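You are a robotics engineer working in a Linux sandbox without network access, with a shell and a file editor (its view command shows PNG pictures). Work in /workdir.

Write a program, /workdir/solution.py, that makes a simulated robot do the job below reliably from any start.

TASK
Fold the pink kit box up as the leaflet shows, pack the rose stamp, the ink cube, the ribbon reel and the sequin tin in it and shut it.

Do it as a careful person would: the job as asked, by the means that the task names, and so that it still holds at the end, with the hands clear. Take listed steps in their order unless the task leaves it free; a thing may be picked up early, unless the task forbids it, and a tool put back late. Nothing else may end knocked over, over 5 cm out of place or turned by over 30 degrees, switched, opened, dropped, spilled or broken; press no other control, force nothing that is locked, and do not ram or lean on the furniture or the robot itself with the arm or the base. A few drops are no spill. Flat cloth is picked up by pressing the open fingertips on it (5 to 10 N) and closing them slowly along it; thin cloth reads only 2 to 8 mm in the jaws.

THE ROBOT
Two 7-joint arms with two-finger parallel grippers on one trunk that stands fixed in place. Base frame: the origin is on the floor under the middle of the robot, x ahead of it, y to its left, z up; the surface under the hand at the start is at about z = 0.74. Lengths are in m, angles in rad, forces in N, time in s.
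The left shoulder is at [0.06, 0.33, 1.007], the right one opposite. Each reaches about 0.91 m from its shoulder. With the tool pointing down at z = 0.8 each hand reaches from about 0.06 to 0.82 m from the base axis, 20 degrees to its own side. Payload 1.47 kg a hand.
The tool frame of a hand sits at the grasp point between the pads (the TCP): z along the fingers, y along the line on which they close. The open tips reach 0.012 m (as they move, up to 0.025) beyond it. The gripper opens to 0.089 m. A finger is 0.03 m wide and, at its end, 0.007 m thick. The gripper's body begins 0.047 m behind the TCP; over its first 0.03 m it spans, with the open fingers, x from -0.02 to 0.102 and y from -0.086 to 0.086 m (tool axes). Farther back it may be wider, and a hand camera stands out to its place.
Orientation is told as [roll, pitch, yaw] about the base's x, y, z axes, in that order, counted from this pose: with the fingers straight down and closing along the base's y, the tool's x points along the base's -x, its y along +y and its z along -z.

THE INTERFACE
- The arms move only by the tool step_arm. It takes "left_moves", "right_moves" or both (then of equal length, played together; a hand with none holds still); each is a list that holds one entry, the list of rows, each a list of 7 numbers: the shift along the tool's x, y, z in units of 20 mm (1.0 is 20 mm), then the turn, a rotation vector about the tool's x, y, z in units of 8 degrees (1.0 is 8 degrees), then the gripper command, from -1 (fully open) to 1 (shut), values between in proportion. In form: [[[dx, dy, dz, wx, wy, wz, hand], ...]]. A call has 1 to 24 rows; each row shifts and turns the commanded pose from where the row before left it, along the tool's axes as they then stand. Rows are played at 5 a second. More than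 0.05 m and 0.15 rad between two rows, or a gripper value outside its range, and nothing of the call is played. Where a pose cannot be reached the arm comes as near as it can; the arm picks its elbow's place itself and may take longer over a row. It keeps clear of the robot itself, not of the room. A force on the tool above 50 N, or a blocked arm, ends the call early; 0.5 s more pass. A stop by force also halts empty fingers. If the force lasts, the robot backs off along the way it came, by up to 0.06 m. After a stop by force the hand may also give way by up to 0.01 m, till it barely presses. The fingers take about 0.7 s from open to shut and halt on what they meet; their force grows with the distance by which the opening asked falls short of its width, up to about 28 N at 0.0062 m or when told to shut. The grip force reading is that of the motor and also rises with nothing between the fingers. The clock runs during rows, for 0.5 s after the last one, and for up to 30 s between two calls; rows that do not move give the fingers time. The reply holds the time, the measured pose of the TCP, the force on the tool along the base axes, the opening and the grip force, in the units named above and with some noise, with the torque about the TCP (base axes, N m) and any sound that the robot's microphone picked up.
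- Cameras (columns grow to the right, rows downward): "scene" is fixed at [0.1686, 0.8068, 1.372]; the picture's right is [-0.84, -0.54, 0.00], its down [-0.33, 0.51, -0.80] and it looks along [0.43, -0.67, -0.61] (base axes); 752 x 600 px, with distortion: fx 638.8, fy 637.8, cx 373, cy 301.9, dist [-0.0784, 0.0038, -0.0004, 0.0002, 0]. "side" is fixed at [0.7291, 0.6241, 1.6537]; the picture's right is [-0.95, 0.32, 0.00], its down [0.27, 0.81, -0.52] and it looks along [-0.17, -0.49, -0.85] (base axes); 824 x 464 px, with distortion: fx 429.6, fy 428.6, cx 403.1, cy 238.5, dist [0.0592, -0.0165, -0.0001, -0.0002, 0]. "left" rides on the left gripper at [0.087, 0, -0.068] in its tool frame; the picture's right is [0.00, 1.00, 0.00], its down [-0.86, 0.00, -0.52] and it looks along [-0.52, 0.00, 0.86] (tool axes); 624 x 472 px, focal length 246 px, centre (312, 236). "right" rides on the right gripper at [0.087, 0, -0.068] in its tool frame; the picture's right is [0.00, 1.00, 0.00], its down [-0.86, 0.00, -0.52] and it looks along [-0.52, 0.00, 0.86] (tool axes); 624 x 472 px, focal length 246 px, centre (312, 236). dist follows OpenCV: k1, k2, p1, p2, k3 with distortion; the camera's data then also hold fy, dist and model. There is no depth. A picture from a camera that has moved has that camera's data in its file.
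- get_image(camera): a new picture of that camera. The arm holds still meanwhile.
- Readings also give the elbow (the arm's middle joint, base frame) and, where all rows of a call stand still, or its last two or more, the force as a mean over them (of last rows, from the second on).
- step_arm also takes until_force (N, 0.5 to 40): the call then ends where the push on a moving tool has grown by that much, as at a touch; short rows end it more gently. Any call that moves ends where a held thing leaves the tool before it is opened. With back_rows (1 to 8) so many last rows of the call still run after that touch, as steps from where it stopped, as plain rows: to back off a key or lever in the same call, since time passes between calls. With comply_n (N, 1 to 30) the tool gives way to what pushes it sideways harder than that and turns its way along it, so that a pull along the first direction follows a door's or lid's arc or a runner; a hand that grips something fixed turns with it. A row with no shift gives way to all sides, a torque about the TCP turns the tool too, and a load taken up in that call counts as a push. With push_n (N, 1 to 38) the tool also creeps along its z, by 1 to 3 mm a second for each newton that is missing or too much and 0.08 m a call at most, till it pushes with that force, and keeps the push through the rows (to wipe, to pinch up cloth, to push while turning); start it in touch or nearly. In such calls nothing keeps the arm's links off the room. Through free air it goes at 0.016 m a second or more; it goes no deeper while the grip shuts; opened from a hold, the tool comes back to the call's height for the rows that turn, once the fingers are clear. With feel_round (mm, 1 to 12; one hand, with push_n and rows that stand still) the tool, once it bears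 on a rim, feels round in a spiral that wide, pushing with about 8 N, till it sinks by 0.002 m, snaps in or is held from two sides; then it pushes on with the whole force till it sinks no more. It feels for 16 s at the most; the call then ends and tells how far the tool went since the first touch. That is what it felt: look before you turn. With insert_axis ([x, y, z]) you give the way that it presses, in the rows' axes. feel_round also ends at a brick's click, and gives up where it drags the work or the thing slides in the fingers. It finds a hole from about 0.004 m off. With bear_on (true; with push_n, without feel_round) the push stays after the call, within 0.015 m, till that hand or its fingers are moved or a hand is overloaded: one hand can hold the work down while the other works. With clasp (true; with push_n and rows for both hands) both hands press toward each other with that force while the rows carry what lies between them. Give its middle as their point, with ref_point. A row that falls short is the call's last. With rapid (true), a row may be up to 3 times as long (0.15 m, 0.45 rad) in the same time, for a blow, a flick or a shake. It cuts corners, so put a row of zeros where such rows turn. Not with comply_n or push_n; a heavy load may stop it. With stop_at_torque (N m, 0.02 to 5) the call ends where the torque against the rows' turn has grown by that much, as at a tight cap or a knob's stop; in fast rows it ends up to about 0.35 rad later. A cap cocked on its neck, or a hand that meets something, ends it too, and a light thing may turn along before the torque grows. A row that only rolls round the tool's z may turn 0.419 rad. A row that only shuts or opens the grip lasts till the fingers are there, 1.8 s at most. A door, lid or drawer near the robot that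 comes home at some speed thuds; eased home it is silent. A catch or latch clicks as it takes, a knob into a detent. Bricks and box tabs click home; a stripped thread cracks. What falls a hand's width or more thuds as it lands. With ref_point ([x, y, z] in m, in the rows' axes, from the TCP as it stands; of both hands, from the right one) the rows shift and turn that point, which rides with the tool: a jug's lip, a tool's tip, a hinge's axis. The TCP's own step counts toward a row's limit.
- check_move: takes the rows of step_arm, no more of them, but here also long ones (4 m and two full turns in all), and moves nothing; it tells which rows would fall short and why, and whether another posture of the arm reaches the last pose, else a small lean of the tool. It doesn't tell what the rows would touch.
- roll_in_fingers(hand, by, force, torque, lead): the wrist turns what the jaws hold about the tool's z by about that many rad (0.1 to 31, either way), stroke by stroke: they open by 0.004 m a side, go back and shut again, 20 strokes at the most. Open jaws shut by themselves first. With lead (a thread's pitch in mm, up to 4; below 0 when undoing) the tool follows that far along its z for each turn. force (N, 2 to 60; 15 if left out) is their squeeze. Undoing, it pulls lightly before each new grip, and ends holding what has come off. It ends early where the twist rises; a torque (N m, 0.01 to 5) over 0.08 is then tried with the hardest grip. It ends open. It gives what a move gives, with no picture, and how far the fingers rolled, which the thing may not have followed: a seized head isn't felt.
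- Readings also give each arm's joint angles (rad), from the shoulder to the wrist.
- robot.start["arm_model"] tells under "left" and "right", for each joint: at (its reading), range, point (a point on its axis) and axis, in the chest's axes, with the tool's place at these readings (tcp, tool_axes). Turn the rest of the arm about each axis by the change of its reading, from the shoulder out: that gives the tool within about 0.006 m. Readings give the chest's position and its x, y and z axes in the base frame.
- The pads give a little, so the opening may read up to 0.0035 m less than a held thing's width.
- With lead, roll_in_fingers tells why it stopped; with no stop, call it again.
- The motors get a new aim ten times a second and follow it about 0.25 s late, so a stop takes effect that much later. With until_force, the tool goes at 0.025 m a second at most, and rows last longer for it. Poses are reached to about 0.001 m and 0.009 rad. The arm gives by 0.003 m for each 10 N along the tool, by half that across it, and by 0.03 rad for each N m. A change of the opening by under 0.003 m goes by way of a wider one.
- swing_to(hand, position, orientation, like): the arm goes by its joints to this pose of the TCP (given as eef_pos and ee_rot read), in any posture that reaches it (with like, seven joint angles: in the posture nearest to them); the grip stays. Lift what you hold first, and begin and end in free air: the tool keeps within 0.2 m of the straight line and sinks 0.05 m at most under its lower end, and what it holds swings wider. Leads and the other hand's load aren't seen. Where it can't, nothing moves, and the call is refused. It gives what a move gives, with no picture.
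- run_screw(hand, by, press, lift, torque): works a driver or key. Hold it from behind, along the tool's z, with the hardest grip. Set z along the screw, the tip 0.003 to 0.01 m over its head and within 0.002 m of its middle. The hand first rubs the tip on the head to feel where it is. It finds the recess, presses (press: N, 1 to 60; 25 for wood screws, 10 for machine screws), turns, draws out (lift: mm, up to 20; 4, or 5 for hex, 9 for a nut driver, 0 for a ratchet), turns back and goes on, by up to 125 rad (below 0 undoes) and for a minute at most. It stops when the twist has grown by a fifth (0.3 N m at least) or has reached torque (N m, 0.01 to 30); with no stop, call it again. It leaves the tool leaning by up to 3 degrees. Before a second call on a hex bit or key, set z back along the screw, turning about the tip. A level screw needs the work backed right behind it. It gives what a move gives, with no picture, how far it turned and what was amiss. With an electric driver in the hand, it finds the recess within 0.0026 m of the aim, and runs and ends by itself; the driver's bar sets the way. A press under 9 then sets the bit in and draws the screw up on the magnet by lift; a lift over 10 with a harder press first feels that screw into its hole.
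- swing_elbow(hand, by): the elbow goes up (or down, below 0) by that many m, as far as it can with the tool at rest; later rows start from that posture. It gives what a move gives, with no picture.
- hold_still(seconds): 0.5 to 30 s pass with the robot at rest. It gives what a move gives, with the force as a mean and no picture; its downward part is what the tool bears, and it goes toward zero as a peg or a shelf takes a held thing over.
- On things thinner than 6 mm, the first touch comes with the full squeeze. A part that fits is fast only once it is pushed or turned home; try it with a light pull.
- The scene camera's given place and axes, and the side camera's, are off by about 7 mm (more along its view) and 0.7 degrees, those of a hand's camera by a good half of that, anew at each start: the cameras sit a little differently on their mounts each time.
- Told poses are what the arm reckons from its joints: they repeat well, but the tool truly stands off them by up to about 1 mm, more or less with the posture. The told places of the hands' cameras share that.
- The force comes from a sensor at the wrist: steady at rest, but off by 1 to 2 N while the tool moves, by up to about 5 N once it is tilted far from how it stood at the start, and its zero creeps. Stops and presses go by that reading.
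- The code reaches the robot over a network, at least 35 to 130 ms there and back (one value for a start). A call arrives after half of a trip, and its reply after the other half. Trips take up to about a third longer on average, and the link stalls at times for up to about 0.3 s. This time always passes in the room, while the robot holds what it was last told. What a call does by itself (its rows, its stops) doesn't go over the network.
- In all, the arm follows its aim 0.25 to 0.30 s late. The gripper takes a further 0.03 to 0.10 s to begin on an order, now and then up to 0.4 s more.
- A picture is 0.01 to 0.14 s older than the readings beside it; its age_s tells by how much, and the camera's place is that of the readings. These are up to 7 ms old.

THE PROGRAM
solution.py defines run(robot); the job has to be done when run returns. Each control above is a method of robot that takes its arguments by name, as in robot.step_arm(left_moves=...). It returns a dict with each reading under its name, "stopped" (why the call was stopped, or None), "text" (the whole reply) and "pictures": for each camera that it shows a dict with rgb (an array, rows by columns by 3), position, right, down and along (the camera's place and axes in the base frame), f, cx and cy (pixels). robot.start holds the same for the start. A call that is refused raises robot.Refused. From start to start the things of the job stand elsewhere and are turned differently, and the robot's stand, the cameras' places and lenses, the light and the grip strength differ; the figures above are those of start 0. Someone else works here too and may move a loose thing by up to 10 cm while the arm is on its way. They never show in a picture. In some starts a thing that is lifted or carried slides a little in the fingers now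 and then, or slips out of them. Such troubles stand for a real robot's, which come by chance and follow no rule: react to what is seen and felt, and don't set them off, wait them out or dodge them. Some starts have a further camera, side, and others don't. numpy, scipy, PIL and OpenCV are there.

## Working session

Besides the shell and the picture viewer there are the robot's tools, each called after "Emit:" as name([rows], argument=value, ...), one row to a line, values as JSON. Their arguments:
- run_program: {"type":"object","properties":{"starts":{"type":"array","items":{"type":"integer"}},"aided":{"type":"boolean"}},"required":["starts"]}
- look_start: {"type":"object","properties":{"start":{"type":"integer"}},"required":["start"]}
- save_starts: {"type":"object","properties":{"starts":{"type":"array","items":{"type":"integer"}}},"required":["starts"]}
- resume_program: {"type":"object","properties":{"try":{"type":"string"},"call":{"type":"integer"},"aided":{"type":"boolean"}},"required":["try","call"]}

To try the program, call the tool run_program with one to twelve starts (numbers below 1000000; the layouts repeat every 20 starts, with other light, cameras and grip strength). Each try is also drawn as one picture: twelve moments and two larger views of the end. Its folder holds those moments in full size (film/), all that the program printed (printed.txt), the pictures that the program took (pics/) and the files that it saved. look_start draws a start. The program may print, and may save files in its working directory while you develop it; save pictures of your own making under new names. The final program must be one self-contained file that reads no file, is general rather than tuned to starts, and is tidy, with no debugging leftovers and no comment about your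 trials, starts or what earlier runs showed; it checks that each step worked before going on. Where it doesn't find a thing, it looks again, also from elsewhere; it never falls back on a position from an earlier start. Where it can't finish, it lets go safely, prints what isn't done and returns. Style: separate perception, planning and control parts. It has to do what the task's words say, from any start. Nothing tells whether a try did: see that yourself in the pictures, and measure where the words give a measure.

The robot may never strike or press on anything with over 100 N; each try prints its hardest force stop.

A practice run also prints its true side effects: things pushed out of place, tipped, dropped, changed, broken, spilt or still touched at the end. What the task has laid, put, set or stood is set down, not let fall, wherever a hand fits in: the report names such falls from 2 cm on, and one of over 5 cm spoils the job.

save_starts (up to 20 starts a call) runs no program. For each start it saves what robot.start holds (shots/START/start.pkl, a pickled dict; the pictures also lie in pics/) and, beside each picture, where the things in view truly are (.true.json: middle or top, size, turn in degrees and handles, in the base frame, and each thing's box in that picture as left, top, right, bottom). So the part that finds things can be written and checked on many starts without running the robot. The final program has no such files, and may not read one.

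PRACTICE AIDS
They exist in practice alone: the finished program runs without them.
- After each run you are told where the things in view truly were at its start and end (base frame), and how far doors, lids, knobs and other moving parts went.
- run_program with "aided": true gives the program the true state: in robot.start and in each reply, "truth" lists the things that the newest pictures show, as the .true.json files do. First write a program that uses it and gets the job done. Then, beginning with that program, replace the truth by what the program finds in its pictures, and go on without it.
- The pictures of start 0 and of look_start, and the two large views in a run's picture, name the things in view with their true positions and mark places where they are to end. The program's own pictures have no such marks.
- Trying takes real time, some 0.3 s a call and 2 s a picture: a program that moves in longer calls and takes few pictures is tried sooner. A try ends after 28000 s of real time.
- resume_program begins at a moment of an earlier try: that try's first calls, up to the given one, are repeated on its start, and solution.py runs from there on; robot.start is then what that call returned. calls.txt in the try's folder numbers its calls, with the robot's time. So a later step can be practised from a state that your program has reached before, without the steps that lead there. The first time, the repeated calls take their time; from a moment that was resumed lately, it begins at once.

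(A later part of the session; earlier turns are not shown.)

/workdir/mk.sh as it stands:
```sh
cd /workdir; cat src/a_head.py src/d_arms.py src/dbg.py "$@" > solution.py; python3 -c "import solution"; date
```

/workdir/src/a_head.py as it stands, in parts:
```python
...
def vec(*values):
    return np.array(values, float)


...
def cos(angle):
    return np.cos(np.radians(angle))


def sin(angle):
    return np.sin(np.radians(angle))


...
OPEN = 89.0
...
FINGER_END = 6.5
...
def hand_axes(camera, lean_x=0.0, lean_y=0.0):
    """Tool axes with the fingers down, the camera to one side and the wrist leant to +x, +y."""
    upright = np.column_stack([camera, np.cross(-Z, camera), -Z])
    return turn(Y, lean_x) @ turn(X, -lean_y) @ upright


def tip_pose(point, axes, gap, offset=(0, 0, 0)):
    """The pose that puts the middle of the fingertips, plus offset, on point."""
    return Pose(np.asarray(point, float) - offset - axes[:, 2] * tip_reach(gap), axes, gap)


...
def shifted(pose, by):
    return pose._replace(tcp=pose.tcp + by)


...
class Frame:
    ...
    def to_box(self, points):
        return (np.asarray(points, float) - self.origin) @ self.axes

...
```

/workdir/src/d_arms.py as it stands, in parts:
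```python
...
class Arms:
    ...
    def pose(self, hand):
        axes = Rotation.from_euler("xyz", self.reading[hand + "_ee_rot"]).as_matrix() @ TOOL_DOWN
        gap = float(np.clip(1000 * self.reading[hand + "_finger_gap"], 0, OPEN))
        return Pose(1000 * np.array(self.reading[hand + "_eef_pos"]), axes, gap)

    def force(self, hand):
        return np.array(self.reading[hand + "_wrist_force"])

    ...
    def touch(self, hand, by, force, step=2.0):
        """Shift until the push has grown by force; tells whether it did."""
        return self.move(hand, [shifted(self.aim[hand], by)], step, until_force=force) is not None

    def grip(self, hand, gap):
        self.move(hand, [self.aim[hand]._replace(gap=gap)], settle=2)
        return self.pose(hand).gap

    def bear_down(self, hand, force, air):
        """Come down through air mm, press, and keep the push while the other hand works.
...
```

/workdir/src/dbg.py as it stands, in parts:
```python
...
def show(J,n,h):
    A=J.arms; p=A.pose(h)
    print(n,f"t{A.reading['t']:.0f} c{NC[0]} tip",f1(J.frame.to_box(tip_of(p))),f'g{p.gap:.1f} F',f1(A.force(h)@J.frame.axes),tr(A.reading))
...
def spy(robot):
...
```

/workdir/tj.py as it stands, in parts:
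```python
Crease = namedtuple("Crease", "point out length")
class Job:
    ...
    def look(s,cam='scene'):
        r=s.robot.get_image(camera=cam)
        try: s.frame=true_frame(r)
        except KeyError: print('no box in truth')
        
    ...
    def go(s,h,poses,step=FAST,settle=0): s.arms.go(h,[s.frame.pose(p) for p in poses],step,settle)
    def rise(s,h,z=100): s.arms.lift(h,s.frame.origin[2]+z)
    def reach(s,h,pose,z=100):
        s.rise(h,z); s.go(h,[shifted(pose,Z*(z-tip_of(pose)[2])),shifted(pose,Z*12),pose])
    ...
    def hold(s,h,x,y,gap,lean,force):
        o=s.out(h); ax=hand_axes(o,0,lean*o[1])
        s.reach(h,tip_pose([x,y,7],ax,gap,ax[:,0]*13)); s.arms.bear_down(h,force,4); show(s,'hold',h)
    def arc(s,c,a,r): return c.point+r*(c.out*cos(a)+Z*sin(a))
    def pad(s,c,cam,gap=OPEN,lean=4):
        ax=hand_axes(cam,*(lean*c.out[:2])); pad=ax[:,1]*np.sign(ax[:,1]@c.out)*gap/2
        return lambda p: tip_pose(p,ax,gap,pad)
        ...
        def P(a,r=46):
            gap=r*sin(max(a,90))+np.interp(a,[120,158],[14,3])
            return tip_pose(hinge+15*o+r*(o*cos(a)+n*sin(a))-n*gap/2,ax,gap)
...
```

Emit:
resume_program(try="031_start7", call=204, aided=true)

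```text
start 7: the program ran to its end; ended at 480 s after 22 calls; force stops 0; side effects: none; picture: runs/032_start7/film.png
truly, at the start (base frame, m): pink kit box middle [0.613, -0.076, 0.741], turned -2.0 degrees; rose stamp middle [0.725, -0.317, 0.751], turned -8.0 degrees; pink kit box inside top [0.613, -0.074, 0.743], turned -2.0 degrees; ink cube middle [0.508, 0.27, 0.75], turned -64.0 degrees; ribbon reel middle [0.803, -0.329, 0.75], turned -83.0 degrees; sequin tin middle [0.756, 0.303, 0.751], turned 128.0 degrees; pink kit box left front ear middle [0.499, -0.186, 0.741], turned to -0.0 degrees (shut 90.0, open 0.0); pink kit box left side middle [0.503, -0.071, 0.741], turned to 0.0 degrees (shut 90.0, open 0.0); pink kit box left lid wing middle [0.523, 0.156, 0.741], turned to 0.0 degrees (shut 90.0, open 0.0); pink kit box left back ear middle [0.508, 0.043, 0.741], turned to 0.0 degrees (shut 90.0, open 0.0); pink kit box front wall middle [0.608, -0.191, 0.741], turned to -0.0 degrees (shut 90.0, open 0.0); pink kit box wall top middle [0.607, -0.22, 0.741], turned to -0.0 degrees (shut 90.0, open 0.0); pink kit box inner wall middle [0.606, -0.248, 0.741], turned to -0.0 degrees (shut 90.0, open 0.0); pink kit box lid middle [0.622, 0.148, 0.741], turned to 0.0 degrees (shut 90.0, open 0.0); pink kit box back wall middle [0.618, 0.039, 0.741], turned to -0.0 degrees (shut 90.0, open 0.0); pink kit box lid flap middle [0.627, 0.253, 0.741], turned to 0.0 degrees (shut 90.0, open 0.0)
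truly, at the end (base frame, m): pink kit box middle [0.549, -0.078, 0.742], turned -4.0 degrees; rose stamp middle [0.725, -0.317, 0.751], turned -8.0 degrees; pink kit box inside top [0.549, -0.076, 0.743], turned -4.0 degrees; ink cube middle [0.458, 0.284, 0.75], turned -109.0 degrees; ribbon reel middle [0.803, -0.329, 0.75], turned -83.0 degrees; sequin tin middle [0.756, 0.303, 0.751], turned 128.0 degrees; pink kit box wall top middle [0.544, -0.163, 0.793], turned to 87.4 degrees (shut 90.0, open 0.0); pink kit box inner wall middle [0.544, -0.16, 0.768], turned to 91.8 degrees (shut 90.0, open 0.0); pink kit box front wall middle [0.544, -0.167, 0.767], turned to 89.4 degrees (shut 90.0, open 0.0); pink kit box left side middle [0.465, -0.072, 0.767], turned to 89.1 degrees (shut 90.0, open 0.0); pink kit box right side middle [0.633, -0.083, 0.767], turned to 89.1 degrees (shut 90.0, open 0.0); pink kit box left back ear middle [0.499, 0.015, 0.767], turned to 83.5 degrees (shut 90.0, open 0.0); pink kit box right back ear middle [0.611, 0.008, 0.767], turned to 83.1 degrees (shut 90.0, open 0.0); pink kit box back wall middle [0.556, 0.037, 0.741], turned to -0.0 degrees (shut 90.0, open 0.0); pink kit box lid flap middle [0.567, 0.207, 0.819], turned to 103.5 degrees (shut 90.0, open 0.0); pink kit box right lid wing middle [0.639, 0.132, 0.791], turned to 97.0 degrees (shut 90.0, open 0.0)
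truly, parts that move: pink kit box left front ear turns from 90 (shut) to 0 (open) degrees: -0 at the start, -0 to -0 on the way, -0 at the end; pink kit box left side turns from 90 (shut) to 0 (open) degrees: 0 at the start, 0 to 89.1 on the way, 89.1 at the end; pink kit box left lid wing turns from 90 (shut) to 0 (open) degrees: 0 at the start, 0 to 155.5 on the way, 93.1 at the end; pink kit box left back ear turns from 90 (shut) to 0 (open) degrees: 0 at the start, 0 to 83.6 on the way, 83.5 at the end; pink kit box front wall turns from 90 (shut) to 0 (open) degrees: -0 at the start, -0 to 89.4 on the way, 89.4 at the end; pink kit box wall top turns from 90 (shut) to 0 (open) degrees: -0 at the start, -0 to 87.6 on the way, 87.4 at the end; pink kit box inner wall turns from 90 (shut) to 0 (open) degrees: -0 at the start, -0 to 91.8 on the way, 91.8 at the end; pink kit box lid turns from 90 (shut) to 0 (open) degrees: 0 at the start, 0 to 68.9 on the way, 21.1 at the end
z2.9 t437 c4 tip 0.3,281.5,28.3 g88.8 F 0.0,-0.3,1.9 box 548,-73,-3 IW=92 WT=88 FL=104 LW=93 RW=97 LS=89 RS=89 LBE=84 RBE=83
in t438 c5 tip 0.2,271.8,28.3 g88.8 F -0.1,4.2,0.3 box 548,-73,-3 
up t440 c6 tip 0.3,260.0,94.0 g88.8 F -0.0,4.7,1.2 box 548,-74,-3 LID=11
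under t442 c7 tip 1.5,267.2,28.5 g89.0 F -0.2,10.5,0.6 box 549,-77,-4 LID=0 FL=111
a10 t444 c8 tip 1.4,268.2,67.2 g89.0 F -1.5,10.9,1.6 box 549,-78,-4 LID=9 FL=113
a25 t445 c9 tip 1.5,251.7,121.4 g89.0 F -0.3,7.3,3.4 box 549,-78,-4 LID=28
a40 t446 c10 tip 1.1,217.3,165.3 g89.0 F -0.6,3.2,2.9 box 549,-78,-4 LID=46 FL=109
a55 t448 c11 tip 0.0,175.0,197.0 g88.8 F 0.5,1.4,1.5 box 549,-78,-4 LID=58 FL=106
a70 t449 c12 tip 0.4,127.2,216.5 g88.8 F -0.9,0.9,0.3 box 549,-78,-4 LID=69
a85 t451 c13 tip 0.5,73.3,222.5 g88.8 F -0.0,0.7,0.3 box 549,-78,-4 LID=21
a101 t452 c14 tip 0.6,18.4,214.6 g88.8 F -0.1,-0.2,0.4 box 549,-78,-4 
wait t472 c16 tip -1.4,23.5,214.5 g88.8 F -0.2,0.1,0.7 box 549,-78,-4 
rel t476 c18 tip 0.7,214.4,217.4 g88.8 F -0.3,0.3,0.6 box 549,-78,-4 FL=104
free t480 c22 tip 1.2,214.6,258.8 g88.8 F -0.4,0.4,0.4 box 549,-78,-4
```

```bash
cd /workdir && tail -3 runs/032_start7/calls.txt && cat > t5.py <<'E'
def run(robot):
    s=J=Job(spy(robot)); L,F=J.L,J.F; A=J.arms
    s.look('side')
    c=Crease(vec(0,89,0),Y,220.5); P=s.pad(c,X,OPEN,40)
    s.go(L,[P(vec(0,335,200)),P(vec(0,335,25)),P(vec(0,280,25))]); show(s,'under',L)
    ax=hand_axes(-Y,0,-15)
    s.reach(F,tip_pose([0,-90,62],ax,0),100); s.arms.bear_down(F,12,6); show(s,'hold',F)
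    for a,r,l,g in((15,195,45,89),(25,195,50,89),(40,195,50,89),(55,195,50,89),(70,195,50,89),(85,192,45,89),(100,190,40,89),(112,190,35,89)):
        s.go(L,[s.pad(c,X,g,l)(s.arc(c,a,r))],15); s.look('side' if a<50 else 'left'); show(s,f'a{a}',L)
    A.reading=s.robot.hold_still(seconds=20); show(s,'wait',L)
    s.go(L,[s.pad(c,X,89,l)(s.arc(c,a,r)) for a,r,l in((100,190,40),(85,192,45),(70,195,50),(62,200,50),(62,250,50))],15); s.look('side'); show(s,'rel',L)
    s.rise(L,280); s.rise(F); s.look('scene'); A.reading=s.robot.hold_still(seconds=1); show(s,'free',L)
E
bash mk.sh tj.py t5.py
```

```text
224 478.8 s step_arm
225 478.8 s get_image
226 480.4 s hold_still
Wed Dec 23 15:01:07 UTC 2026
```

Emit:
resume_program(try="032_start7", call=226, aided=true)

```text
start 7: the program ran to its end; ended at 530 s after 31 calls; force stops 0; side effects: none; picture: runs/033_start7/film.png
truly, at the start (base frame, m): pink kit box middle [0.613, -0.076, 0.741], turned -2.0 degrees; rose stamp middle [0.725, -0.317, 0.751], turned -8.0 degrees; pink kit box inside top [0.613, -0.074, 0.743], turned -2.0 degrees; ink cube middle [0.508, 0.27, 0.75], turned -64.0 degrees; ribbon reel middle [0.803, -0.329, 0.75], turned -83.0 degrees; sequin tin middle [0.756, 0.303, 0.751], turned 128.0 degrees; pink kit box left front ear middle [0.499, -0.186, 0.741], turned to -0.0 degrees (shut 90.0, open 0.0); pink kit box left side middle [0.503, -0.071, 0.741], turned to 0.0 degrees (shut 90.0, open 0.0); pink kit box left lid wing middle [0.523, 0.156, 0.741], turned to 0.0 degrees (shut 90.0, open 0.0); pink kit box left back ear middle [0.508, 0.043, 0.741], turned to 0.0 degrees (shut 90.0, open 0.0); pink kit box front wall middle [0.608, -0.191, 0.741], turned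 to -0.0 degrees (shut 90.0, open 0.0); pink kit box wall top middle [0.607, -0.22, 0.741], turned to -0.0 degrees (shut 90.0, open 0.0); pink kit box inner wall middle [0.606, -0.248, 0.741], turned to -0.0 degrees (shut 90.0, open 0.0); pink kit box lid middle [0.622, 0.148, 0.741], turned to 0.0 degrees (shut 90.0, open 0.0); pink kit box back wall middle [0.618, 0.039, 0.741], turned to -0.0 degrees (shut 90.0, open 0.0); pink kit box lid flap middle [0.627, 0.253, 0.741], turned to 0.0 degrees (shut 90.0, open 0.0)
truly, at the end (base frame, m): pink kit box middle [0.551, -0.076, 0.741], turned -3.0 degrees; rose stamp middle [0.725, -0.317, 0.751], turned -8.0 degrees; pink kit box inside top [0.551, -0.074, 0.743], turned -3.0 degrees; ink cube middle [0.458, 0.284, 0.75], turned -109.0 degrees; ribbon reel middle [0.803, -0.329, 0.75], turned -83.0 degrees; sequin tin middle [0.756, 0.303, 0.751], turned 128.0 degrees; pink kit box wall top middle [0.546, -0.162, 0.793], turned to 87.3 degrees (shut 90.0, open 0.0); pink kit box front wall middle [0.546, -0.165, 0.767], turned to 89.4 degrees (shut 90.0, open 0.0); pink kit box inner wall middle [0.546, -0.158, 0.768], turned to 91.9 degrees (shut 90.0, open 0.0); pink kit box right front ear middle [0.601, -0.165, 0.767], turned to 89.6 degrees (shut 90.0, open 0.0); pink kit box lid flap middle [0.563, 0.136, 0.899], turned to 103.4 degrees (shut 90.0, open 0.0); pink kit box left side middle [0.467, -0.071, 0.767], turned to 89.1 degrees (shut 90.0, open 0.0); pink kit box right side middle [0.635, -0.081, 0.767], turned to 89.1 degrees (shut 90.0, open 0.0); pink kit box lid middle [0.562, 0.109, 0.822], turned to 44.4 degrees (shut 90.0, open 0.0); pink kit box left lid wing middle [0.483, 0.099, 0.836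], turned to 93.1 degrees (shut 90.0, open 0.0); pink kit box right lid wing middle [0.638, 0.09, 0.836], turned to 97.1 degrees (shut 90.0, open 0.0)
truly, parts that move: pink kit box left front ear turns from 90 (shut) to 0 (open) degrees: -0 at the start, -0 to 89.8 on the way, 89.8 at the end; pink kit box left side turns from 90 (shut) to 0 (open) degrees: 0 at the start, 0 to 89.1 on the way, 89.1 at the end; pink kit box left lid wing turns from 90 (shut) to 0 (open) degrees: 0 at the start, 0 to 103.4 on the way, 93.1 at the end; pink kit box left back ear turns from 90 (shut) to 0 (open) degrees: 0 at the start, 0 to 87.2 on the way, 87.2 at the end; pink kit box front wall turns from 90 (shut) to 0 (open) degrees: -0 at the start, -0 to 90.5 on the way, 89.4 at the end; pink kit box wall top turns from 90 (shut) to 0 (open) degrees: -0 at the start, -0 to 87.6 on the way, 87.3 at the end; pink kit box inner wall turns from 90 (shut) to 0 (open) degrees: -0 at the start, -0 to 91.9 on the way, 91.9 at the end; pink kit box lid turns from 90 (shut) to 0 (open) degrees: 0 at the start, 0 to 90.4 on the way, 44.4 at the end
under t483 c3 tip -0.6,246.2,53.8 g88.8 F -0.1,0.4,0.3 box 549,-78,-4 IW=92 WT=87 FW=89 LID=21 FL=104 LW=93 RW=97 LS=89 RS=89 LFE=90
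hold t490 c8 tip -1.3,-90.5,52.6 g0.0 F 1.5,0.2,11.9 box 550,-77,-3 
a15 t492 c10 tip 3.0,244.3,82.8 g88.8 F -0.2,0.2,0.8 box 550,-77,-3 LID=26
a25 t493 c12 tip -0.9,236.6,116.7 g88.8 F -0.5,0.7,0.5 box 550,-77,-3 LID=33
a40 t494 c14 tip -0.3,209.5,159.7 g88.8 F -0.5,0.4,0.2 box 550,-77,-3 tilt2 LID=44
a55 t496 c16 tip -0.8,171.4,194.0 g88.8 F -0.5,0.6,0.7 box 550,-77,-3 tilt3 LID=56
a70 t497 c18 tip -1.0,126.8,217.7 g88.8 F -0.1,0.8,0.5 box 550,-77,-3 tilt4 LID=68 RFE=91
a85 t499 c20 tip -1.1,74.2,222.7 g88.8 F -0.7,0.6,0.4 box 550,-77,-3 tilt5 LID=84
a100 t500 c22 tip -0.8,22.0,216.8 g88.8 F 0.2,2.5,2.0 box 550,-77,-3 tilt5 LID=90 LW=95
a112 t501 c24 tip -1.4,-18.5,202.6 g88.8 F -0.2,1.6,0.9 box 550,-77,-3 tilt5 LW=103 RW=106
wait t522 c25 tip -1.2,-18.4,202.9 g88.8 F -0.3,1.2,0.8 box 549,-76,-3 tilt4 
rel t526 c27 tip 0.3,176.2,255.3 g88.8 F 0.1,-0.2,0.4 box 549,-76,-3 tilt1 LID=44 LW=93 RW=97
free t530 c31 tip -1.4,176.6,280.1 g88.8 F -0.4,-0.1,0.7 box 551,-76,-3
```

```bash
cd /workdir && cat > t5.py <<'E'
def run(robot):
    s=J=Job(spy(robot)); L,F=J.L,J.F; A=J.arms
    s.look('side')
    c=Crease(vec(0,140,0),Y,169.5); P=s.pad(c,X,OPEN,35)
    s.reach(L,P(s.arc(c,0,c.length+8)+6*Z),80)
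    s.arms.touch(L,-12*Z,3,1.0)
    z=s.frame.to_box(s.arms.pose(L).tcp)[2]-P(c.point).tcp[2]; show(s,f'z{z:.1f}',L)
    s.go(L,[P(s.arc(c,0,c.length+d)+Z*z) for d in (5,-5)],5); show(s,'in',L)
    s.go(L,[P(s.arc(c,a,c.length-6)+Z*z) for a in (3,10,18,26)],12); show(s,'up',L)
    s.go(L,[P(s.arc(c,a,c.length+d)+Z*z) for a,d in ((18,-5),(10,-3),(6,12),(0.3,12),(0.3,-15))],15); show(s,'under',L)
    c=Crease(vec(0,89,0),Y,220.5)
    for a,r,l,g in((10,205,45,89),(25,203,50,89),(40,200,50,89),(55,198,50,89),(70,198,50,89),(85,198,45,89),(97,198,40,89),(108,198,35,89)):
        s.go(L,[s.pad(c,X,g,l)(s.arc(c,a,r))],15); show(s,f'a{a}',L)
    s.look('scene'); A.reading=s.robot.hold_still(seconds=20); show(s,'wait',L)
    s.go(L,[s.pad(c,X,89,l)(s.arc(c,a,r)) for a,r,l in((97,198,40),(85,198,45),(70,198,50),(60,200,50),(58,245,50))],15); s.look('side'); show(s,'rel',L)
    s.rise(L,260); s.look('scene'); A.reading=s.robot.hold_still(seconds=1); show(s,'free',L)
E
bash mk.sh tj.py t5.py
```

```text
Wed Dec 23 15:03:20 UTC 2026
```

Emit:
resume_program(try="031_start7", call=204, aided=true)

```text
start 7: the program ran to its end; ended at 481 s after 22 calls; force stops 0; side effects: kit box is still touched; picture: runs/034_start7/film.png
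truly, at the start (base frame, m): pink kit box middle [0.613, -0.076, 0.741], turned -2.0 degrees; rose stamp middle [0.725, -0.317, 0.751], turned -8.0 degrees; pink kit box inside top [0.613, -0.074, 0.743], turned -2.0 degrees; ink cube middle [0.508, 0.27, 0.75], turned -64.0 degrees; ribbon reel middle [0.803, -0.329, 0.75], turned -83.0 degrees; sequin tin middle [0.756, 0.303, 0.751], turned 128.0 degrees; pink kit box left front ear middle [0.499, -0.186, 0.741], turned to -0.0 degrees (shut 90.0, open 0.0); pink kit box left side middle [0.503, -0.071, 0.741], turned to 0.0 degrees (shut 90.0, open 0.0); pink kit box left lid wing middle [0.523, 0.156, 0.741], turned to 0.0 degrees (shut 90.0, open 0.0); pink kit box left back ear middle [0.508, 0.043, 0.741], turned to 0.0 degrees (shut 90.0, open 0.0); pink kit box front wall middle [0.608, -0.191, 0.741], turned to -0.0 degrees (shut 90.0, open 0.0); pink kit box wall top middle [0.607, -0.22, 0.741], turned to -0.0 degrees (shut 90.0, open 0.0); pink kit box inner wall middle [0.606, -0.248, 0.741], turned to -0.0 degrees (shut 90.0, open 0.0); pink kit box lid middle [0.622, 0.148, 0.741], turned to 0.0 degrees (shut 90.0, open 0.0); pink kit box back wall middle [0.618, 0.039, 0.741], turned to -0.0 degrees (shut 90.0, open 0.0); pink kit box lid flap middle [0.627, 0.253, 0.741], turned to 0.0 degrees (shut 90.0, open 0.0)
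truly, at the end (base frame, m): pink kit box middle [0.549, -0.077, 0.741], turned -4.0 degrees; rose stamp middle [0.725, -0.317, 0.751], turned -8.0 degrees; pink kit box inside top [0.549, -0.075, 0.743], turned -4.0 degrees; ink cube middle [0.458, 0.284, 0.75], turned -109.0 degrees; ribbon reel middle [0.803, -0.329, 0.75], turned -83.0 degrees; sequin tin middle [0.756, 0.303, 0.751], turned 128.0 degrees; pink kit box inner wall middle [0.544, -0.159, 0.768], turned to 91.8 degrees (shut 90.0, open 0.0); pink kit box front wall middle [0.544, -0.166, 0.767], turned to 89.4 degrees (shut 90.0, open 0.0); pink kit box wall top middle [0.544, -0.163, 0.793], turned to 87.4 degrees (shut 90.0, open 0.0); pink kit box left front ear middle [0.489, -0.159, 0.767], turned to 89.6 degrees (shut 90.0, open 0.0); pink kit box left side middle [0.465, -0.072, 0.767], turned to 89.1 degrees (shut 90.0, open 0.0); pink kit box right side middle [0.634, -0.082, 0.767], turned to 89.1 degrees (shut 90.0, open 0.0); pink kit box left back ear middle [0.499, 0.015, 0.767], turned to 83.5 degrees (shut 90.0, open 0.0); pink kit box right back ear middle [0.611, 0.008, 0.767], turned to 83.1 degrees (shut 90.0, open 0.0); pink kit box back wall middle [0.556, 0.037, 0.741], turned to 0.0 degrees (shut 90.0, open 0.0); pink kit box lid flap middle [0.568, 0.214, 0.805], turned to 103.5 degrees (shut 90.0, open 0.0)
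truly, parts that move: pink kit box left front ear turns from 90 (shut) to 0 (open) degrees: -0 at the start, -0 to 89.6 on the way, 89.6 at the end; pink kit box left side turns from 90 (shut) to 0 (open) degrees: 0 at the start, 0 to 89.1 on the way, 89.1 at the end; pink kit box left lid wing turns from 90 (shut) to 0 (open) degrees: 0 at the start, 0 to 93.1 on the way, 93.1 at the end; pink kit box left back ear turns from 90 (shut) to 0 (open) degrees: 0 at the start, 0 to 83.6 on the way, 83.5 at the end; pink kit box front wall turns from 90 (shut) to 0 (open) degrees: -0 at the start, -0 to 89.4 on the way, 89.4 at the end; pink kit box wall top turns from 90 (shut) to 0 (open) degrees: -0 at the start, -0 to 87.6 on the way, 87.4 at the end; pink kit box inner wall turns from 90 (shut) to 0 (open) degrees: -0 at the start, -0 to 91.8 on the way, 91.8 at the end; pink kit box lid turns from 90 (shut) to 0 (open) degrees: 0 at the start, 0 to 59.2 on the way, 15.7 at the end
z2.9 t437 c4 tip 0.3,281.5,28.3 g88.8 F 0.0,-0.3,1.9 box 548,-73,-3 IW=92 WT=88 FW=89 FL=104 LW=93 RW=97 LS=89 RS=89 LFE=90
in t438 c5 tip 0.2,271.8,28.3 g88.8 F -0.1,4.2,0.3 box 548,-73,-3 
up t440 c6 tip 0.8,256.6,100.3 g89.0 F 0.1,7.5,2.6 box 548,-74,-3 LID=15
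under t443 c7 tip 0.8,267.7,28.9 g89.0 F -0.5,10.5,0.3 box 549,-77,-4 LID=0 FL=111
a10 t444 c8 tip 1.2,268.3,67.5 g89.0 F -1.4,10.8,1.8 box 549,-77,-4 LID=9 FL=114
a25 t445 c9 tip 1.3,251.3,121.6 g89.0 F -0.9,7.0,3.8 box 549,-78,-4 LID=30
a40 t447 c10 tip 1.0,215.8,163.5 g89.0 F -0.7,3.2,2.4 box 549,-78,-4 LID=47 FL=108
a55 t448 c11 tip 0.2,175.0,196.4 g88.8 F 0.5,1.5,1.3 box 549,-78,-4 LID=59 FL=106 LBE=84 RBE=83
a70 t449 c12 tip 0.3,129.1,220.3 g88.8 F -0.4,0.1,0.4 box 549,-78,-4 
a85 t451 c13 tip 0.5,75.4,228.3 g88.8 F 0.0,-0.1,0.2 box 549,-78,-4 
a97 t452 c14 tip 0.7,31.9,225.3 g88.8 F -0.1,0.2,0.7 box 549,-78,-4 LID=16
a108 t453 c15 tip -0.2,-7.3,213.7 g88.8 F -0.2,-0.1,0.5 box 549,-78,-4 
wait t474 c17 tip -1.3,-3.3,214.0 g88.8 F -0.4,0.3,0.5 box 549,-77,-4 
rel t478 c19 tip 0.1,192.4,242.0 g88.8 F -0.3,-0.1,0.1 box 549,-77,-4 FL=104
free t481 c22 tip 0.1,191.6,259.9 g88.8 F -0.6,0.1,0.6 box 549,-77,-4
```

```bash
cd /workdir && cat > t5.py <<'E'
def run(robot):
    s=J=Job(spy(robot)); L,F=J.L,J.F; A=J.arms
    s.look('side')
    c=Crease(vec(0,89,1.5),Y,219)
    def G(a,gap=0,d=16,r=219):
        lean=np.interp(a,[0,40],[12,38])
        return tip_pose(s.arc(c,a,r)+d*vec(0,-sin(lean),cos(lean)),hand_axes(X,0,-lean),gap)
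    s.reach(L,G(0,40,60),80); s.go(L,[G(0,40)],15); print(A.grip(L,0)); show(s,'pinch',L)
    s.go(L,[G(a,r=220) for a in (10,20,30,40)],15,1); show(s,'up',L)
    s.go(L,[G(a) for a in (30,20,12)],15); show(s,'down',L); A.grip(L,50); s.go(L,[G(12,50,70)]); show(s,'off',L)
    P=s.pad(c,X,OPEN,40)
    s.go(L,[P(vec(0,335,85)),P(vec(0,335,14)),P(vec(0,290,14))]); show(s,'under',L)
    for a,r,l,g in((12,200,45,89),(25,200,50,89),(40,200,50,89),(55,198,50,89),(70,198,50,89),(85,198,45,89),(97,198,40,89),(108,198,35,89)):
        s.go(L,[s.pad(c,X,g,l)(s.arc(c,a,r))],15); show(s,f'a{a}',L)
    s.look('scene'); A.reading=s.robot.hold_still(seconds=20); show(s,'wait',L)
    s.go(L,[s.pad(c,X,89,l)(s.arc(c,a,r)) for a,r,l in((97,198,40),(85,198,45),(70,198,50),(60,200,50),(58,245,50))],15); s.look('side'); show(s,'rel',L)
    s.rise(L,260); s.look('scene'); A.reading=s.robot.hold_still(seconds=1); show(s,'free',L)
E
bash mk.sh tj.py t5.py
```

```text
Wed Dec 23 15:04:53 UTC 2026
```

Emit:
resume_program(try="031_start7", call=204, aided=true)

```text
start 7: the program ran to its end; ended at 490 s after 25 calls; force stops 0; side effects: kit box is still touched; picture: runs/035_start7/film.png
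truly, at the start (base frame, m): pink kit box middle [0.613, -0.076, 0.741], turned -2.0 degrees; rose stamp middle [0.725, -0.317, 0.751], turned -8.0 degrees; pink kit box inside top [0.613, -0.074, 0.743], turned -2.0 degrees; ink cube middle [0.508, 0.27, 0.75], turned -64.0 degrees; ribbon reel middle [0.803, -0.329, 0.75], turned -83.0 degrees; sequin tin middle [0.756, 0.303, 0.751], turned 128.0 degrees; pink kit box left front ear middle [0.499, -0.186, 0.741], turned to -0.0 degrees (shut 90.0, open 0.0); pink kit box left side middle [0.503, -0.071, 0.741], turned to 0.0 degrees (shut 90.0, open 0.0); pink kit box left lid wing middle [0.523, 0.156, 0.741], turned to 0.0 degrees (shut 90.0, open 0.0); pink kit box left back ear middle [0.508, 0.043, 0.741], turned to 0.0 degrees (shut 90.0, open 0.0); pink kit box front wall middle [0.608, -0.191, 0.741], turned to -0.0 degrees (shut 90.0, open 0.0); pink kit box wall top middle [0.607, -0.22, 0.741], turned to -0.0 degrees (shut 90.0, open 0.0); pink kit box inner wall middle [0.606, -0.248, 0.741], turned to -0.0 degrees (shut 90.0, open 0.0); pink kit box lid middle [0.622, 0.148, 0.741], turned to 0.0 degrees (shut 90.0, open 0.0); pink kit box back wall middle [0.618, 0.039, 0.741], turned to -0.0 degrees (shut 90.0, open 0.0); pink kit box lid flap middle [0.627, 0.253, 0.741], turned to 0.0 degrees (shut 90.0, open 0.0)
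truly, at the end (base frame, m): pink kit box middle [0.549, -0.074, 0.741], turned -4.0 degrees; rose stamp middle [0.725, -0.317, 0.751], turned -8.0 degrees; pink kit box inside top [0.549, -0.073, 0.743], turned -4.0 degrees; ink cube middle [0.458, 0.284, 0.75], turned -109.0 degrees; ribbon reel middle [0.803, -0.329, 0.75], turned -83.0 degrees; sequin tin middle [0.756, 0.303, 0.751], turned 128.0 degrees; pink kit box inner wall middle [0.544, -0.156, 0.768], turned to 91.7 degrees (shut 90.0, open 0.0); pink kit box front wall middle [0.544, -0.163, 0.767], turned to 89.4 degrees (shut 90.0, open 0.0); pink kit box wall top middle [0.544, -0.16, 0.793], turned to 87.5 degrees (shut 90.0, open 0.0); pink kit box left front ear middle [0.489, -0.157, 0.767], turned to 89.6 degrees (shut 90.0, open 0.0); pink kit box left side middle [0.465, -0.069, 0.767], turned to 89.1 degrees (shut 90.0, open 0.0); pink kit box right side middle [0.633, -0.079, 0.767], turned to 89.1 degrees (shut 90.0, open 0.0); pink kit box lid flap middle [0.562, 0.143, 0.915], turned to 97.8 degrees (shut 90.0, open 0.0); pink kit box left back ear middle [0.499, 0.017, 0.767], turned to 85.3 degrees (shut 90.0, open 0.0); pink kit box right back ear middle [0.61, 0.01, 0.767], turned to 85.3 degrees (shut 90.0, open 0.0); pink kit box back wall middle [0.556, 0.034, 0.758], turned to 41.2 degrees (shut 90.0, open 0.0)
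truly, parts that move: pink kit box left front ear turns from 90 (shut) to 0 (open) degrees: -0 at the start, -0 to 89.6 on the way, 89.6 at the end; pink kit box left side turns from 90 (shut) to 0 (open) degrees: 0 at the start, 0 to 89.1 on the way, 89.1 at the end; pink kit box left lid wing turns from 90 (shut) to 0 (open) degrees: 0 at the start, 0 to 93.1 on the way, 93.1 at the end; pink kit box left back ear turns from 90 (shut) to 0 (open) degrees: 0 at the start, 0 to 90 on the way, 85.3 at the end; pink kit box front wall turns from 90 (shut) to 0 (open) degrees: -0 at the start, -0 to 89.4 on the way, 89.4 at the end; pink kit box wall top turns from 90 (shut) to 0 (open) degrees: -0 at the start, -0 to 87.6 on the way, 87.5 at the end; pink kit box inner wall turns from 90 (shut) to 0 (open) degrees: -0 at the start, -0 to 91.7 on the way, 91.7 at the end; pink kit box lid turns from 90 (shut) to 0 (open) degrees: 0 at the start, -1.3 to 22.9 on the way, 22.8 at the end
3.1
pinch t438 c5 tip -0.9,305.0,16.9 g3.1 F -0.6,2.6,0.0 box 548,-73,-3 IW=92 WT=88 FW=89 FL=102 LW=93 RW=97 LS=89 RS=89 LFE=90
up t442 c6 tip -0.4,246.2,154.8 g2.8 F -0.9,-2.1,-3.0 box 549,-73,-3 LID=12 FL=84
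down t444 c7 tip 0.3,297.5,62.8 g3.1 F 0.7,2.3,0.4 box 549,-74,-4 LID=2 FL=98
off t447 c9 tip -0.9,279.4,113.4 g50.1 F -0.0,0.5,0.1 box 549,-74,-4 LID=-1 LBE=84
under t451 c10 tip -0.6,255.7,42.5 g88.8 F -0.1,0.1,0.3 box 549,-74,-4 
a12 t453 c11 tip -0.5,253.9,74.4 g88.8 F 0.1,1.2,0.4 box 549,-74,-4 LID=2
a25 t454 c12 tip -0.7,242.1,120.3 g88.8 F -0.6,-0.1,0.0 box 549,-74,-4 LID=6
a40 t455 c13 tip -1.0,214.5,163.6 g88.8 F -0.2,0.5,-0.4 box 549,-74,-4 LID=12
a55 t458 c14 tip 0.1,174.6,198.4 g88.8 F -0.7,0.4,-0.2 box 549,-74,-4 
a70 t459 c15 tip -0.2,128.7,222.4 g88.8 F -0.0,0.4,0.0 box 549,-74,-4 
a85 t460 c16 tip -0.5,75.7,230.9 g88.8 F -0.6,0.5,0.6 box 549,-74,-4 
a97 t462 c17 tip 0.7,32.2,227.1 g88.8 F -0.8,1.1,0.2 box 549,-74,-4 BW=89 LID=10
a108 t463 c18 tip 0.2,-7.1,216.0 g88.8 F -0.5,0.7,0.7 box 549,-74,-4 LID=23 LBE=90
wait t483 c20 tip -0.6,-5.9,216.0 g88.8 F -0.1,0.7,1.2 box 549,-74,-4 
rel t487 c22 tip -0.3,191.4,244.0 g88.8 F 0.2,0.5,0.7 box 549,-74,-4 BW=41 LBE=85 RBE=85
free t490 c25 tip -0.2,191.5,260.1 g88.8 F -0.0,0.4,0.2 box 549,-74,-4
```

```bash
cd /workdir
cat > t6.py <<'E'
def run(robot):
    s=J=Job(spy(robot)); L,F=J.L,J.F; A=J.arms
    s.look('side')
    s.hold(F,0,-56,50,20,12)
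    u=lambda a: vec(0,cos(a),sin(a))
    def P(bw,lid,off=0,r=135):
        a=bw+lid; lean=np.interp(a,[60,170],[50,0]); ax=hand_axes(X,0,lean)
        return tip_pose(vec(0,89,1.5)+51*u(bw)+r*u(a)+(1.5+off+FINGER_END*abs(sin(a+lean)))*u(a-90),ax,0)
    s.go(L,[shifted(P(41,20,40),80*Z+20*Y),P(41,20,40),P(41,22,0)]); show(s,'at',L)
    for b,l in ((60,23),(80,23),(90,25),(90,35)):
        s.go(L,[P(b,l)],15); show(s,f'{b},{l}',L)
    p=A.unloaded.pop(F); A.go(F,[p,shifted(p,-p.axes[:,2]*10)],5); show(s,'off',L); A.go(F,[shifted(p,-p.axes[:,2]*75)]); 
    s.go(F,[tip_pose([0,-140,80],hand_axes(-Y,0,-25),0)]); show(s,'away',L); s.look(F)
    for b,l in ((90,50),(90,65),(90,72),(90,78),(90,84),(90,88),(90,90),(90,91.5)):
        s.go(L,[P(b,l)],10); show(s,f'{b},{l}',L)
        if A.force(L)[2]>20: break
    s.look(F); s.look('side')
    s.go(L,[P(90,85)],5); show(s,'85',L)
    s.go(L,[P(90,70)],5); show(s,'70',L)
E
bash mk.sh tj.py t6.py
```

```text
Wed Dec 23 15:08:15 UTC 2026
```

Emit:
resume_program(try="035_start7", call=229, aided=true)

```text
start 7: the program crashed; ended at 521 s after 26 calls; force stops 1, the hardest at 52 N; side effects: kit box lid is still touched; kit box flap is still touched; picture: runs/036_start7/film.png
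truly, at the start (base frame, m): pink kit box middle [0.613, -0.076, 0.741], turned -2.0 degrees; rose stamp middle [0.725, -0.317, 0.751], turned -8.0 degrees; pink kit box inside top [0.613, -0.074, 0.743], turned -2.0 degrees; ink cube middle [0.508, 0.27, 0.75], turned -64.0 degrees; ribbon reel middle [0.803, -0.329, 0.75], turned -83.0 degrees; sequin tin middle [0.756, 0.303, 0.751], turned 128.0 degrees; pink kit box left front ear middle [0.499, -0.186, 0.741], turned to -0.0 degrees (shut 90.0, open 0.0); pink kit box left side middle [0.503, -0.071, 0.741], turned to 0.0 degrees (shut 90.0, open 0.0); pink kit box left lid wing middle [0.523, 0.156, 0.741], turned to 0.0 degrees (shut 90.0, open 0.0); pink kit box left back ear middle [0.508, 0.043, 0.741], turned to 0.0 degrees (shut 90.0, open 0.0); pink kit box front wall middle [0.608, -0.191, 0.741], turned to -0.0 degrees (shut 90.0, open 0.0); pink kit box wall top middle [0.607, -0.22, 0.741], turned to -0.0 degrees (shut 90.0, open 0.0); pink kit box inner wall middle [0.606, -0.248, 0.741], turned to -0.0 degrees (shut 90.0, open 0.0); pink kit box lid middle [0.622, 0.148, 0.741], turned to 0.0 degrees (shut 90.0, open 0.0); pink kit box back wall middle [0.618, 0.039, 0.741], turned to -0.0 degrees (shut 90.0, open 0.0); pink kit box lid flap middle [0.627, 0.253, 0.741], turned to 0.0 degrees (shut 90.0, open 0.0)
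truly, at the end (base frame, m): pink kit box middle [0.546, -0.257, 0.741], turned -6.0 degrees; rose stamp middle [0.725, -0.317, 0.751], turned -8.0 degrees; pink kit box inside top [0.546, -0.255, 0.743], turned -6.0 degrees; ink cube middle [0.458, 0.284, 0.75], turned -109.0 degrees; ribbon reel middle [0.803, -0.329, 0.75], turned -83.0 degrees; sequin tin middle [0.756, 0.303, 0.751], turned 128.0 degrees; pink kit box lid middle [0.551, -0.214, 0.863], turned to 32.6 degrees (shut 90.0, open 0.0); pink kit box lid flap middle [0.546, -0.253, 0.913], turned to 165.3 degrees (shut 90.0, open 0.0); pink kit box left lid wing middle [0.471, -0.224, 0.855], turned to 93.0 degrees (shut 90.0, open 0.0); pink kit box back wall middle [0.556, -0.168, 0.767], turned to 90.5 degrees (shut 90.0, open 0.0); pink kit box right lid wing middle [0.625, -0.241, 0.855], turned to 97.0 degrees (shut 90.0, open 0.0); pink kit box right back ear middle [0.611, -0.178, 0.767], turned to 90.0 degrees (shut 90.0, open 0.0); pink kit box left back ear middle [0.5, -0.166, 0.767], turned to 90.0 degrees (shut 90.0, open 0.0); pink kit box left side middle [0.462, -0.248, 0.767], turned to 89.1 degrees (shut 90.0, open 0.0); pink kit box right side middle [0.63, -0.266, 0.767], turned to 89.0 degrees (shut 90.0, open 0.0); pink kit box inner wall middle [0.537, -0.339, 0.768], turned to 91.8 degrees (shut 90.0, open 0.0)
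truly, parts that move: pink kit box left front ear turns from 90 (shut) to 0 (open) degrees: -0 at the start, -0 to 89.6 on the way, 89.6 at the end; pink kit box left side turns from 90 (shut) to 0 (open) degrees: 0 at the start, 0 to 89.1 on the way, 89.1 at the end; pink kit box left lid wing turns from 90 (shut) to 0 (open) degrees: 0 at the start, 0 to 93.1 on the way, 93 at the end; pink kit box left back ear turns from 90 (shut) to 0 (open) degrees: 0 at the start, 0 to 90.3 on the way, 90 at the end; pink kit box front wall turns from 90 (shut) to 0 (open) degrees: -0 at the start, -0 to 89.4 on the way, 89.4 at the end; pink kit box wall top turns from 90 (shut) to 0 (open) degrees: -0 at the start, -0 to 87.6 on the way, 87.4 at the end; pink kit box inner wall turns from 90 (shut) to 0 (open) degrees: -0 at the start, -0 to 91.8 on the way, 91.8 at the end; pink kit box lid turns from 90 (shut) to 0 (open) degrees: 0 at the start, -1.3 to 38.4 on the way, 32.6 at the end
hold t498 c7 tip -0.7,-43.2,7.6 g51.2 F 1.2,0.6,11.0 box 549,-74,-4 IW=92 WT=88 FW=89 BW=41 FL=98 LS=89 RS=89 LFE=90 LBE=85 RBE=85
at t500 c8 tip -0.1,196.0,150.9 g0.0 F -0.5,0.3,0.4 box 549,-74,-4 LID=10 LW=93 RW=97
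60,23 t502 c9 tip 0.3,138.5,178.9 g0.0 F -0.2,0.1,0.6 box 549,-74,-4 LID=12
80,23 t503 c10 tip 0.7,73.9,184.6 g0.0 F -0.4,0.8,0.9 box 549,-74,-4 LID=16
90,25 t505 c11 tip -0.9,37.7,176.4 g0.0 F 0.1,1.3,0.6 box 549,-74,-4 LID=24
90,35 t506 c12 tip 0.2,16.5,165.0 g0.0 F 0.2,0.5,0.9 box 549,-74,-4 LID=34
  [13] stopped in row 3 (right hand): the held thing left the tool; the commanded pose is now the measured one
off t509 c14 tip -0.2,16.4,164.9 g0.0 F -0.0,0.1,0.7 box 547,-99,-4 LID=25
away t511 c16 tip -0.2,16.4,164.9 g0.0 F -0.0,0.3,0.6 box 547,-102,-4 BW=90
90,50 t513 c18 tip 0.5,-10.6,141.8 g0.0 F 0.5,0.3,0.8 box 542,-170,-4 
90,65 t514 c19 tip 0.1,-30.7,111.2 g0.0 F 0.1,1.1,1.7 box 541,-187,-4 LID=35
90,72 t515 c20 tip 3.5,-36.2,106.3 g0.0 F -2.8,7.5,14.5 box 541,-201,-5 LID=32 FL=103
90,78 t516 c21 tip 1.5,-41.0,85.7 g0.0 F -0.3,2.9,6.8 box 539,-219,-4 FL=142 LBE=90 RBE=90
90,84 t517 c22 tip 3.1,-44.0,81.0 g0.0 F -4.1,8.5,19.4 box 540,-220,-4 LID=38 FL=157
90,88 t518 c23 tip 4.6,-44.8,80.0 g0.0 F -8.2,12.8,30.0 box 541,-221,-4 
  [26] stopped in row 10 (left hand): the force on the tool passed its limit at 52 N (the readings are from after the stop); the commanded pose is now the measured one
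Traceback (most recent call last):
  File "solution.py", line 452, in run
    s.go(L,[P(90,85)],5); show(s,'85',L)
    ~~~~^^^^^^^^^^^^^^^^
  File "solution.py", line 301, in go
    def go(s,h,poses,step=FAST,settle=0): s.arms.go(h,[s.frame.pose(p) for p in poses],step,settle)
                                          ~~~~~~~~~^^^^^^^^^^^^^^^^^^^^^^^^^^^^^^^^^^^^^^^^^^^^^^^^
  File "solution.py", line 206, in go
    raise Trouble(stopped)
<run_path>.Trouble: stopped in row 10 (left hand): the force on the tool passed its limit at 52 N (the readings are from after the stop); the commanded pose is now the measured one
```

```bash
cd /workdir && cat > t6.py <<'E'
def run(robot):
    s=J=Job(spy(robot)); L,F=J.L,J.F; A=J.arms
    s.look('side')
    s.hold(F,0,-56,50,20,12)
    u=lambda a: vec(0,cos(a),sin(a))
    def P(bw,lid,off=0,r=145,gap=60):
        a=bw+lid; lean=np.interp(a,[60,125],[45,0]); ax=hand_axes(X,0,lean)
        return tip_pose(vec(0,89,1.5)+51*u(bw)+r*u(a)+(1.5+off)*u(a-90),ax,gap,-ax[:,1]*gap/2)
    s.go(L,[P(41,12,20,230),P(41,12,15),P(41,12,0)]); show(s,'at',L)
    for b,l,r,g in ((60,13,145,60),(80,16,145,60),(90,25,150,45),(90,35,156,20)):
        s.go(L,[P(b,l,0,r,g)],15); show(s,f'{b},{l}',L)
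    p=A.unloaded.pop(F); A.go(F,[p,shifted(p,-p.axes[:,2]*10)],5); show(s,'off',L); A.go(F,[shifted(p,-p.axes[:,2]*75)]); 
    s.go(F,[tip_pose([0,-140,80],hand_axes(-Y,0,-25),0)]); show(s,'away',L); s.look(F)
    for b,l,r,g in ((89,50,155,18),(86,68,154,17),(84,80,154,17),(84,86,154,17),(87,88,150,10),(89,89,146,0),(90,90,146,0),(90,91.5,146,0)):
        s.go(L,[P(b,l,0,r,g)],10); show(s,f'{b},{l}',L)
        if A.force(L)[2]>15: break
    s.look(F); s.look('side')
    s.go(L,[P(90,85,0,146,0)],5); show(s,'85',L)
    s.go(L,[P(90,70,0,146,0)],5); show(s,'70',L)
E
bash mk.sh tj.py t6.py
```

```text
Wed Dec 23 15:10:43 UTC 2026
```

Emit:
resume_program(try="035_start7", call=229, aided=true)

```text
start 7: the program ran to its end; ended at 528 s after 30 calls; force stops 0; side effects: kit box lid is still touched; picture: runs/037_start7/film.png
truly, at the start (base frame, m): pink kit box middle [0.613, -0.076, 0.741], turned -2.0 degrees; rose stamp middle [0.725, -0.317, 0.751], turned -8.0 degrees; pink kit box inside top [0.613, -0.074, 0.743], turned -2.0 degrees; ink cube middle [0.508, 0.27, 0.75], turned -64.0 degrees; ribbon reel middle [0.803, -0.329, 0.75], turned -83.0 degrees; sequin tin middle [0.756, 0.303, 0.751], turned 128.0 degrees; pink kit box left front ear middle [0.499, -0.186, 0.741], turned to -0.0 degrees (shut 90.0, open 0.0); pink kit box left side middle [0.503, -0.071, 0.741], turned to 0.0 degrees (shut 90.0, open 0.0); pink kit box left lid wing middle [0.523, 0.156, 0.741], turned to 0.0 degrees (shut 90.0, open 0.0); pink kit box left back ear middle [0.508, 0.043, 0.741], turned to 0.0 degrees (shut 90.0, open 0.0); pink kit box front wall middle [0.608, -0.191, 0.741], turned to -0.0 degrees (shut 90.0, open 0.0);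 pink kit box wall top middle [0.607, -0.22, 0.741], turned to -0.0 degrees (shut 90.0, open 0.0); pink kit box inner wall middle [0.606, -0.248, 0.741], turned to -0.0 degrees (shut 90.0, open 0.0); pink kit box lid middle [0.622, 0.148, 0.741], turned to 0.0 degrees (shut 90.0, open 0.0); pink kit box back wall middle [0.618, 0.039, 0.741], turned to -0.0 degrees (shut 90.0, open 0.0); pink kit box lid flap middle [0.627, 0.253, 0.741], turned to 0.0 degrees (shut 90.0, open 0.0)
truly, at the end (base frame, m): pink kit box middle [0.551, -0.068, 0.741], turned -4.0 degrees; rose stamp middle [0.725, -0.317, 0.751], turned -8.0 degrees; pink kit box inside top [0.551, -0.066, 0.743], turned -4.0 degrees; ink cube middle [0.458, 0.284, 0.75], turned -109.0 degrees; ribbon reel middle [0.803, -0.329, 0.75], turned -83.0 degrees; sequin tin middle [0.756, 0.303, 0.751], turned 128.0 degrees; pink kit box lid flap middle [0.546, -0.136, 0.825], turned to 103.2 degrees (shut 90.0, open 0.0); pink kit box lid middle [0.551, -0.055, 0.819], turned to 75.7 degrees (shut 90.0, open 0.0); pink kit box wall top middle [0.544, -0.154, 0.793], turned to 87.4 degrees (shut 90.0, open 0.0); pink kit box front wall middle [0.544, -0.157, 0.767], turned to 89.4 degrees (shut 90.0, open 0.0); pink kit box inner wall middle [0.545, -0.15, 0.768], turned to 91.8 degrees (shut 90.0, open 0.0); pink kit box right lid wing middle [0.628, -0.07, 0.801], turned to 97.0 degrees (shut 90.0, open 0.0); pink kit box left lid wing middle [0.473, -0.059, 0.801], turned to 93.0 degrees (shut 90.0, open 0.0); pink kit box right front ear middle [0.599, -0.158, 0.767], turned to 89.6 degrees (shut 90.0, open 0.0); pink kit box left side middle [0.466, -0.062, 0.767], turned to 89.3 degrees (shut 90.0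, open 0.0); pink kit box right side middle [0.635, -0.074, 0.767], turned to 89.3 degrees (shut 90.0, open 0.0)
truly, parts that move: pink kit box left front ear turns from 90 (shut) to 0 (open) degrees: -0 at the start, -0 to -0 on the way, -0 at the end; pink kit box left side turns from 90 (shut) to 0 (open) degrees: 0 at the start, 0 to 89.3 on the way, 89.3 at the end; pink kit box left lid wing turns from 90 (shut) to 0 (open) degrees: 0 at the start, 0 to 93 on the way, 93 at the end; pink kit box left back ear turns from 90 (shut) to 0 (open) degrees: 0 at the start, 0 to 85.3 on the way, 85.3 at the end; pink kit box front wall turns from 90 (shut) to 0 (open) degrees: -0 at the start, -0 to 89.4 on the way, 89.4 at the end; pink kit box wall top turns from 90 (shut) to 0 (open) degrees: -0 at the start, -0 to 87.5 on the way, 87.4 at the end; pink kit box inner wall turns from 90 (shut) to 0 (open) degrees: -0 at the start, -0 to 91.8 on the way, 91.8 at the end; pink kit box lid turns from 90 (shut) to 0 (open) degrees: 0 at the start, 0 to 90.8 on the way, 75.7 at the end
hold t498 c7 tip -0.6,-43.8,7.8 g50.7 F -0.9,0.5,12.2 box 549,-74,-4 IW=92 WT=88 FW=89 BW=41 FL=98 LS=89 RS=89 RFE=90 LBE=85 RBE=85
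at t500 c8 tip 0.6,195.0,171.0 g59.9 F -0.3,0.3,0.6 box 549,-74,-4 LID=9 LW=93 RW=97
60,13 t502 c9 tip 0.7,134.6,202.1 g59.9 F 0.4,0.2,0.4 box 549,-74,-4 LID=11
80,16 t504 c10 tip -1.0,54.5,206.5 g59.9 F -0.2,0.4,0.4 box 549,-74,-3 LID=15
90,25 t505 c11 tip -0.0,4.2,192.2 g45.6 F 0.0,1.4,0.5 box 549,-74,-3 LID=24
90,35 t507 c12 tip 0.1,-9.5,181.1 g19.6 F -0.6,0.4,0.9 box 549,-74,-3 LID=34 FL=100
  [13] stopped in row 3 (right hand): the held thing left the tool; the commanded pose is now the measured one
off t510 c14 tip -0.1,-9.1,180.8 g19.6 F 0.2,0.6,0.9 box 549,-76,-4 
away t512 c16 tip -0.1,-9.2,180.9 g19.6 F -0.2,0.6,0.8 box 549,-76,-4 
89,50 t514 c18 tip -0.0,-35.3,154.4 g18.5 F -0.0,0.5,0.7 box 549,-80,-4 LID=47 FL=108
86,68 t516 c19 tip -0.1,-53.5,120.9 g18.5 F -0.8,0.1,0.8 box 550,-76,-4 LID=63 FL=110
84,80 t517 c20 tip -0.4,-61.7,95.1 g18.5 F -0.9,0.5,1.0 box 550,-74,-4 LID=73 FL=108
  [21] stopped in row 2 (left hand): the held thing left the tool; the commanded pose is now the measured one
84,86 t520 c22 tip 0.8,-66.2,80.6 g16.5 F -0.1,0.6,0.4 box 550,-73,-4 LID=79 FL=103
87,88 t521 c23 tip 0.6,-63.0,67.2 g9.2 F -0.2,0.3,0.4 box 550,-69,-4 LID=85
89,89 t523 c24 tip 0.4,-56.0,58.4 g0.0 F -0.5,-0.1,0.7 box 550,-69,-4 LID=88
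90,90 t524 c25 tip 0.9,-57.3,53.9 g0.0 F -0.6,0.5,0.4 box 550,-69,-4 LID=90
90,91.5 t524 c26 tip 1.1,-57.5,50.1 g0.0 F 0.3,-0.2,1.1 box 550,-69,-4 
85 t526 c29 tip 0.3,-56.6,66.6 g0.0 F 0.4,-0.2,0.2 box 550,-68,-4 LID=88
70 t528 c30 tip 0.6,-48.2,102.9 g0.0 F -0.0,0.3,0.5 box 551,-68,-4 LID=76
```

```bash
cd /workdir && ls runs/037_start7/pics runs/037_start7/film && python3 -c "
from vz import *
import glob,cv2
fs=sorted(glob.glob('runs/037_start7/pics/*.png'))[-3:]
print(fs)
ims=[cv2.imread(f) for f in fs]
ims.append(cv2.imread(sorted(glob.glob('runs/037_start7/film/*.png'))[-1]))
ims=[cv2.resize(i,(640,480)) for i in ims]
import numpy as np
cv2.imwrite('v/a.png',np.vstack([np.hstack(ims[:2]),np.hstack(ims[2:])]))
"
```

```text
runs/037_start7/film:
00_488s.png
01_488s.png
02_490s.png
03_490s.png
04_490s.png
05_490s.png
06_516s.png
07_516s.png
08_516s.png
09_516s.png
10_528s.png
11_528s.png

runs/037_start7/pics:
281_scene.json
281_scene.png
282_side.json
282_side.png
297_right.json
297_right.png
308_right.json
308_right.png
309_side.json
309_side.png
['runs/037_start7/pics/297_right.png', 'runs/037_start7/pics/308_right.png', 'runs/037_start7/pics/309_side.png']
```

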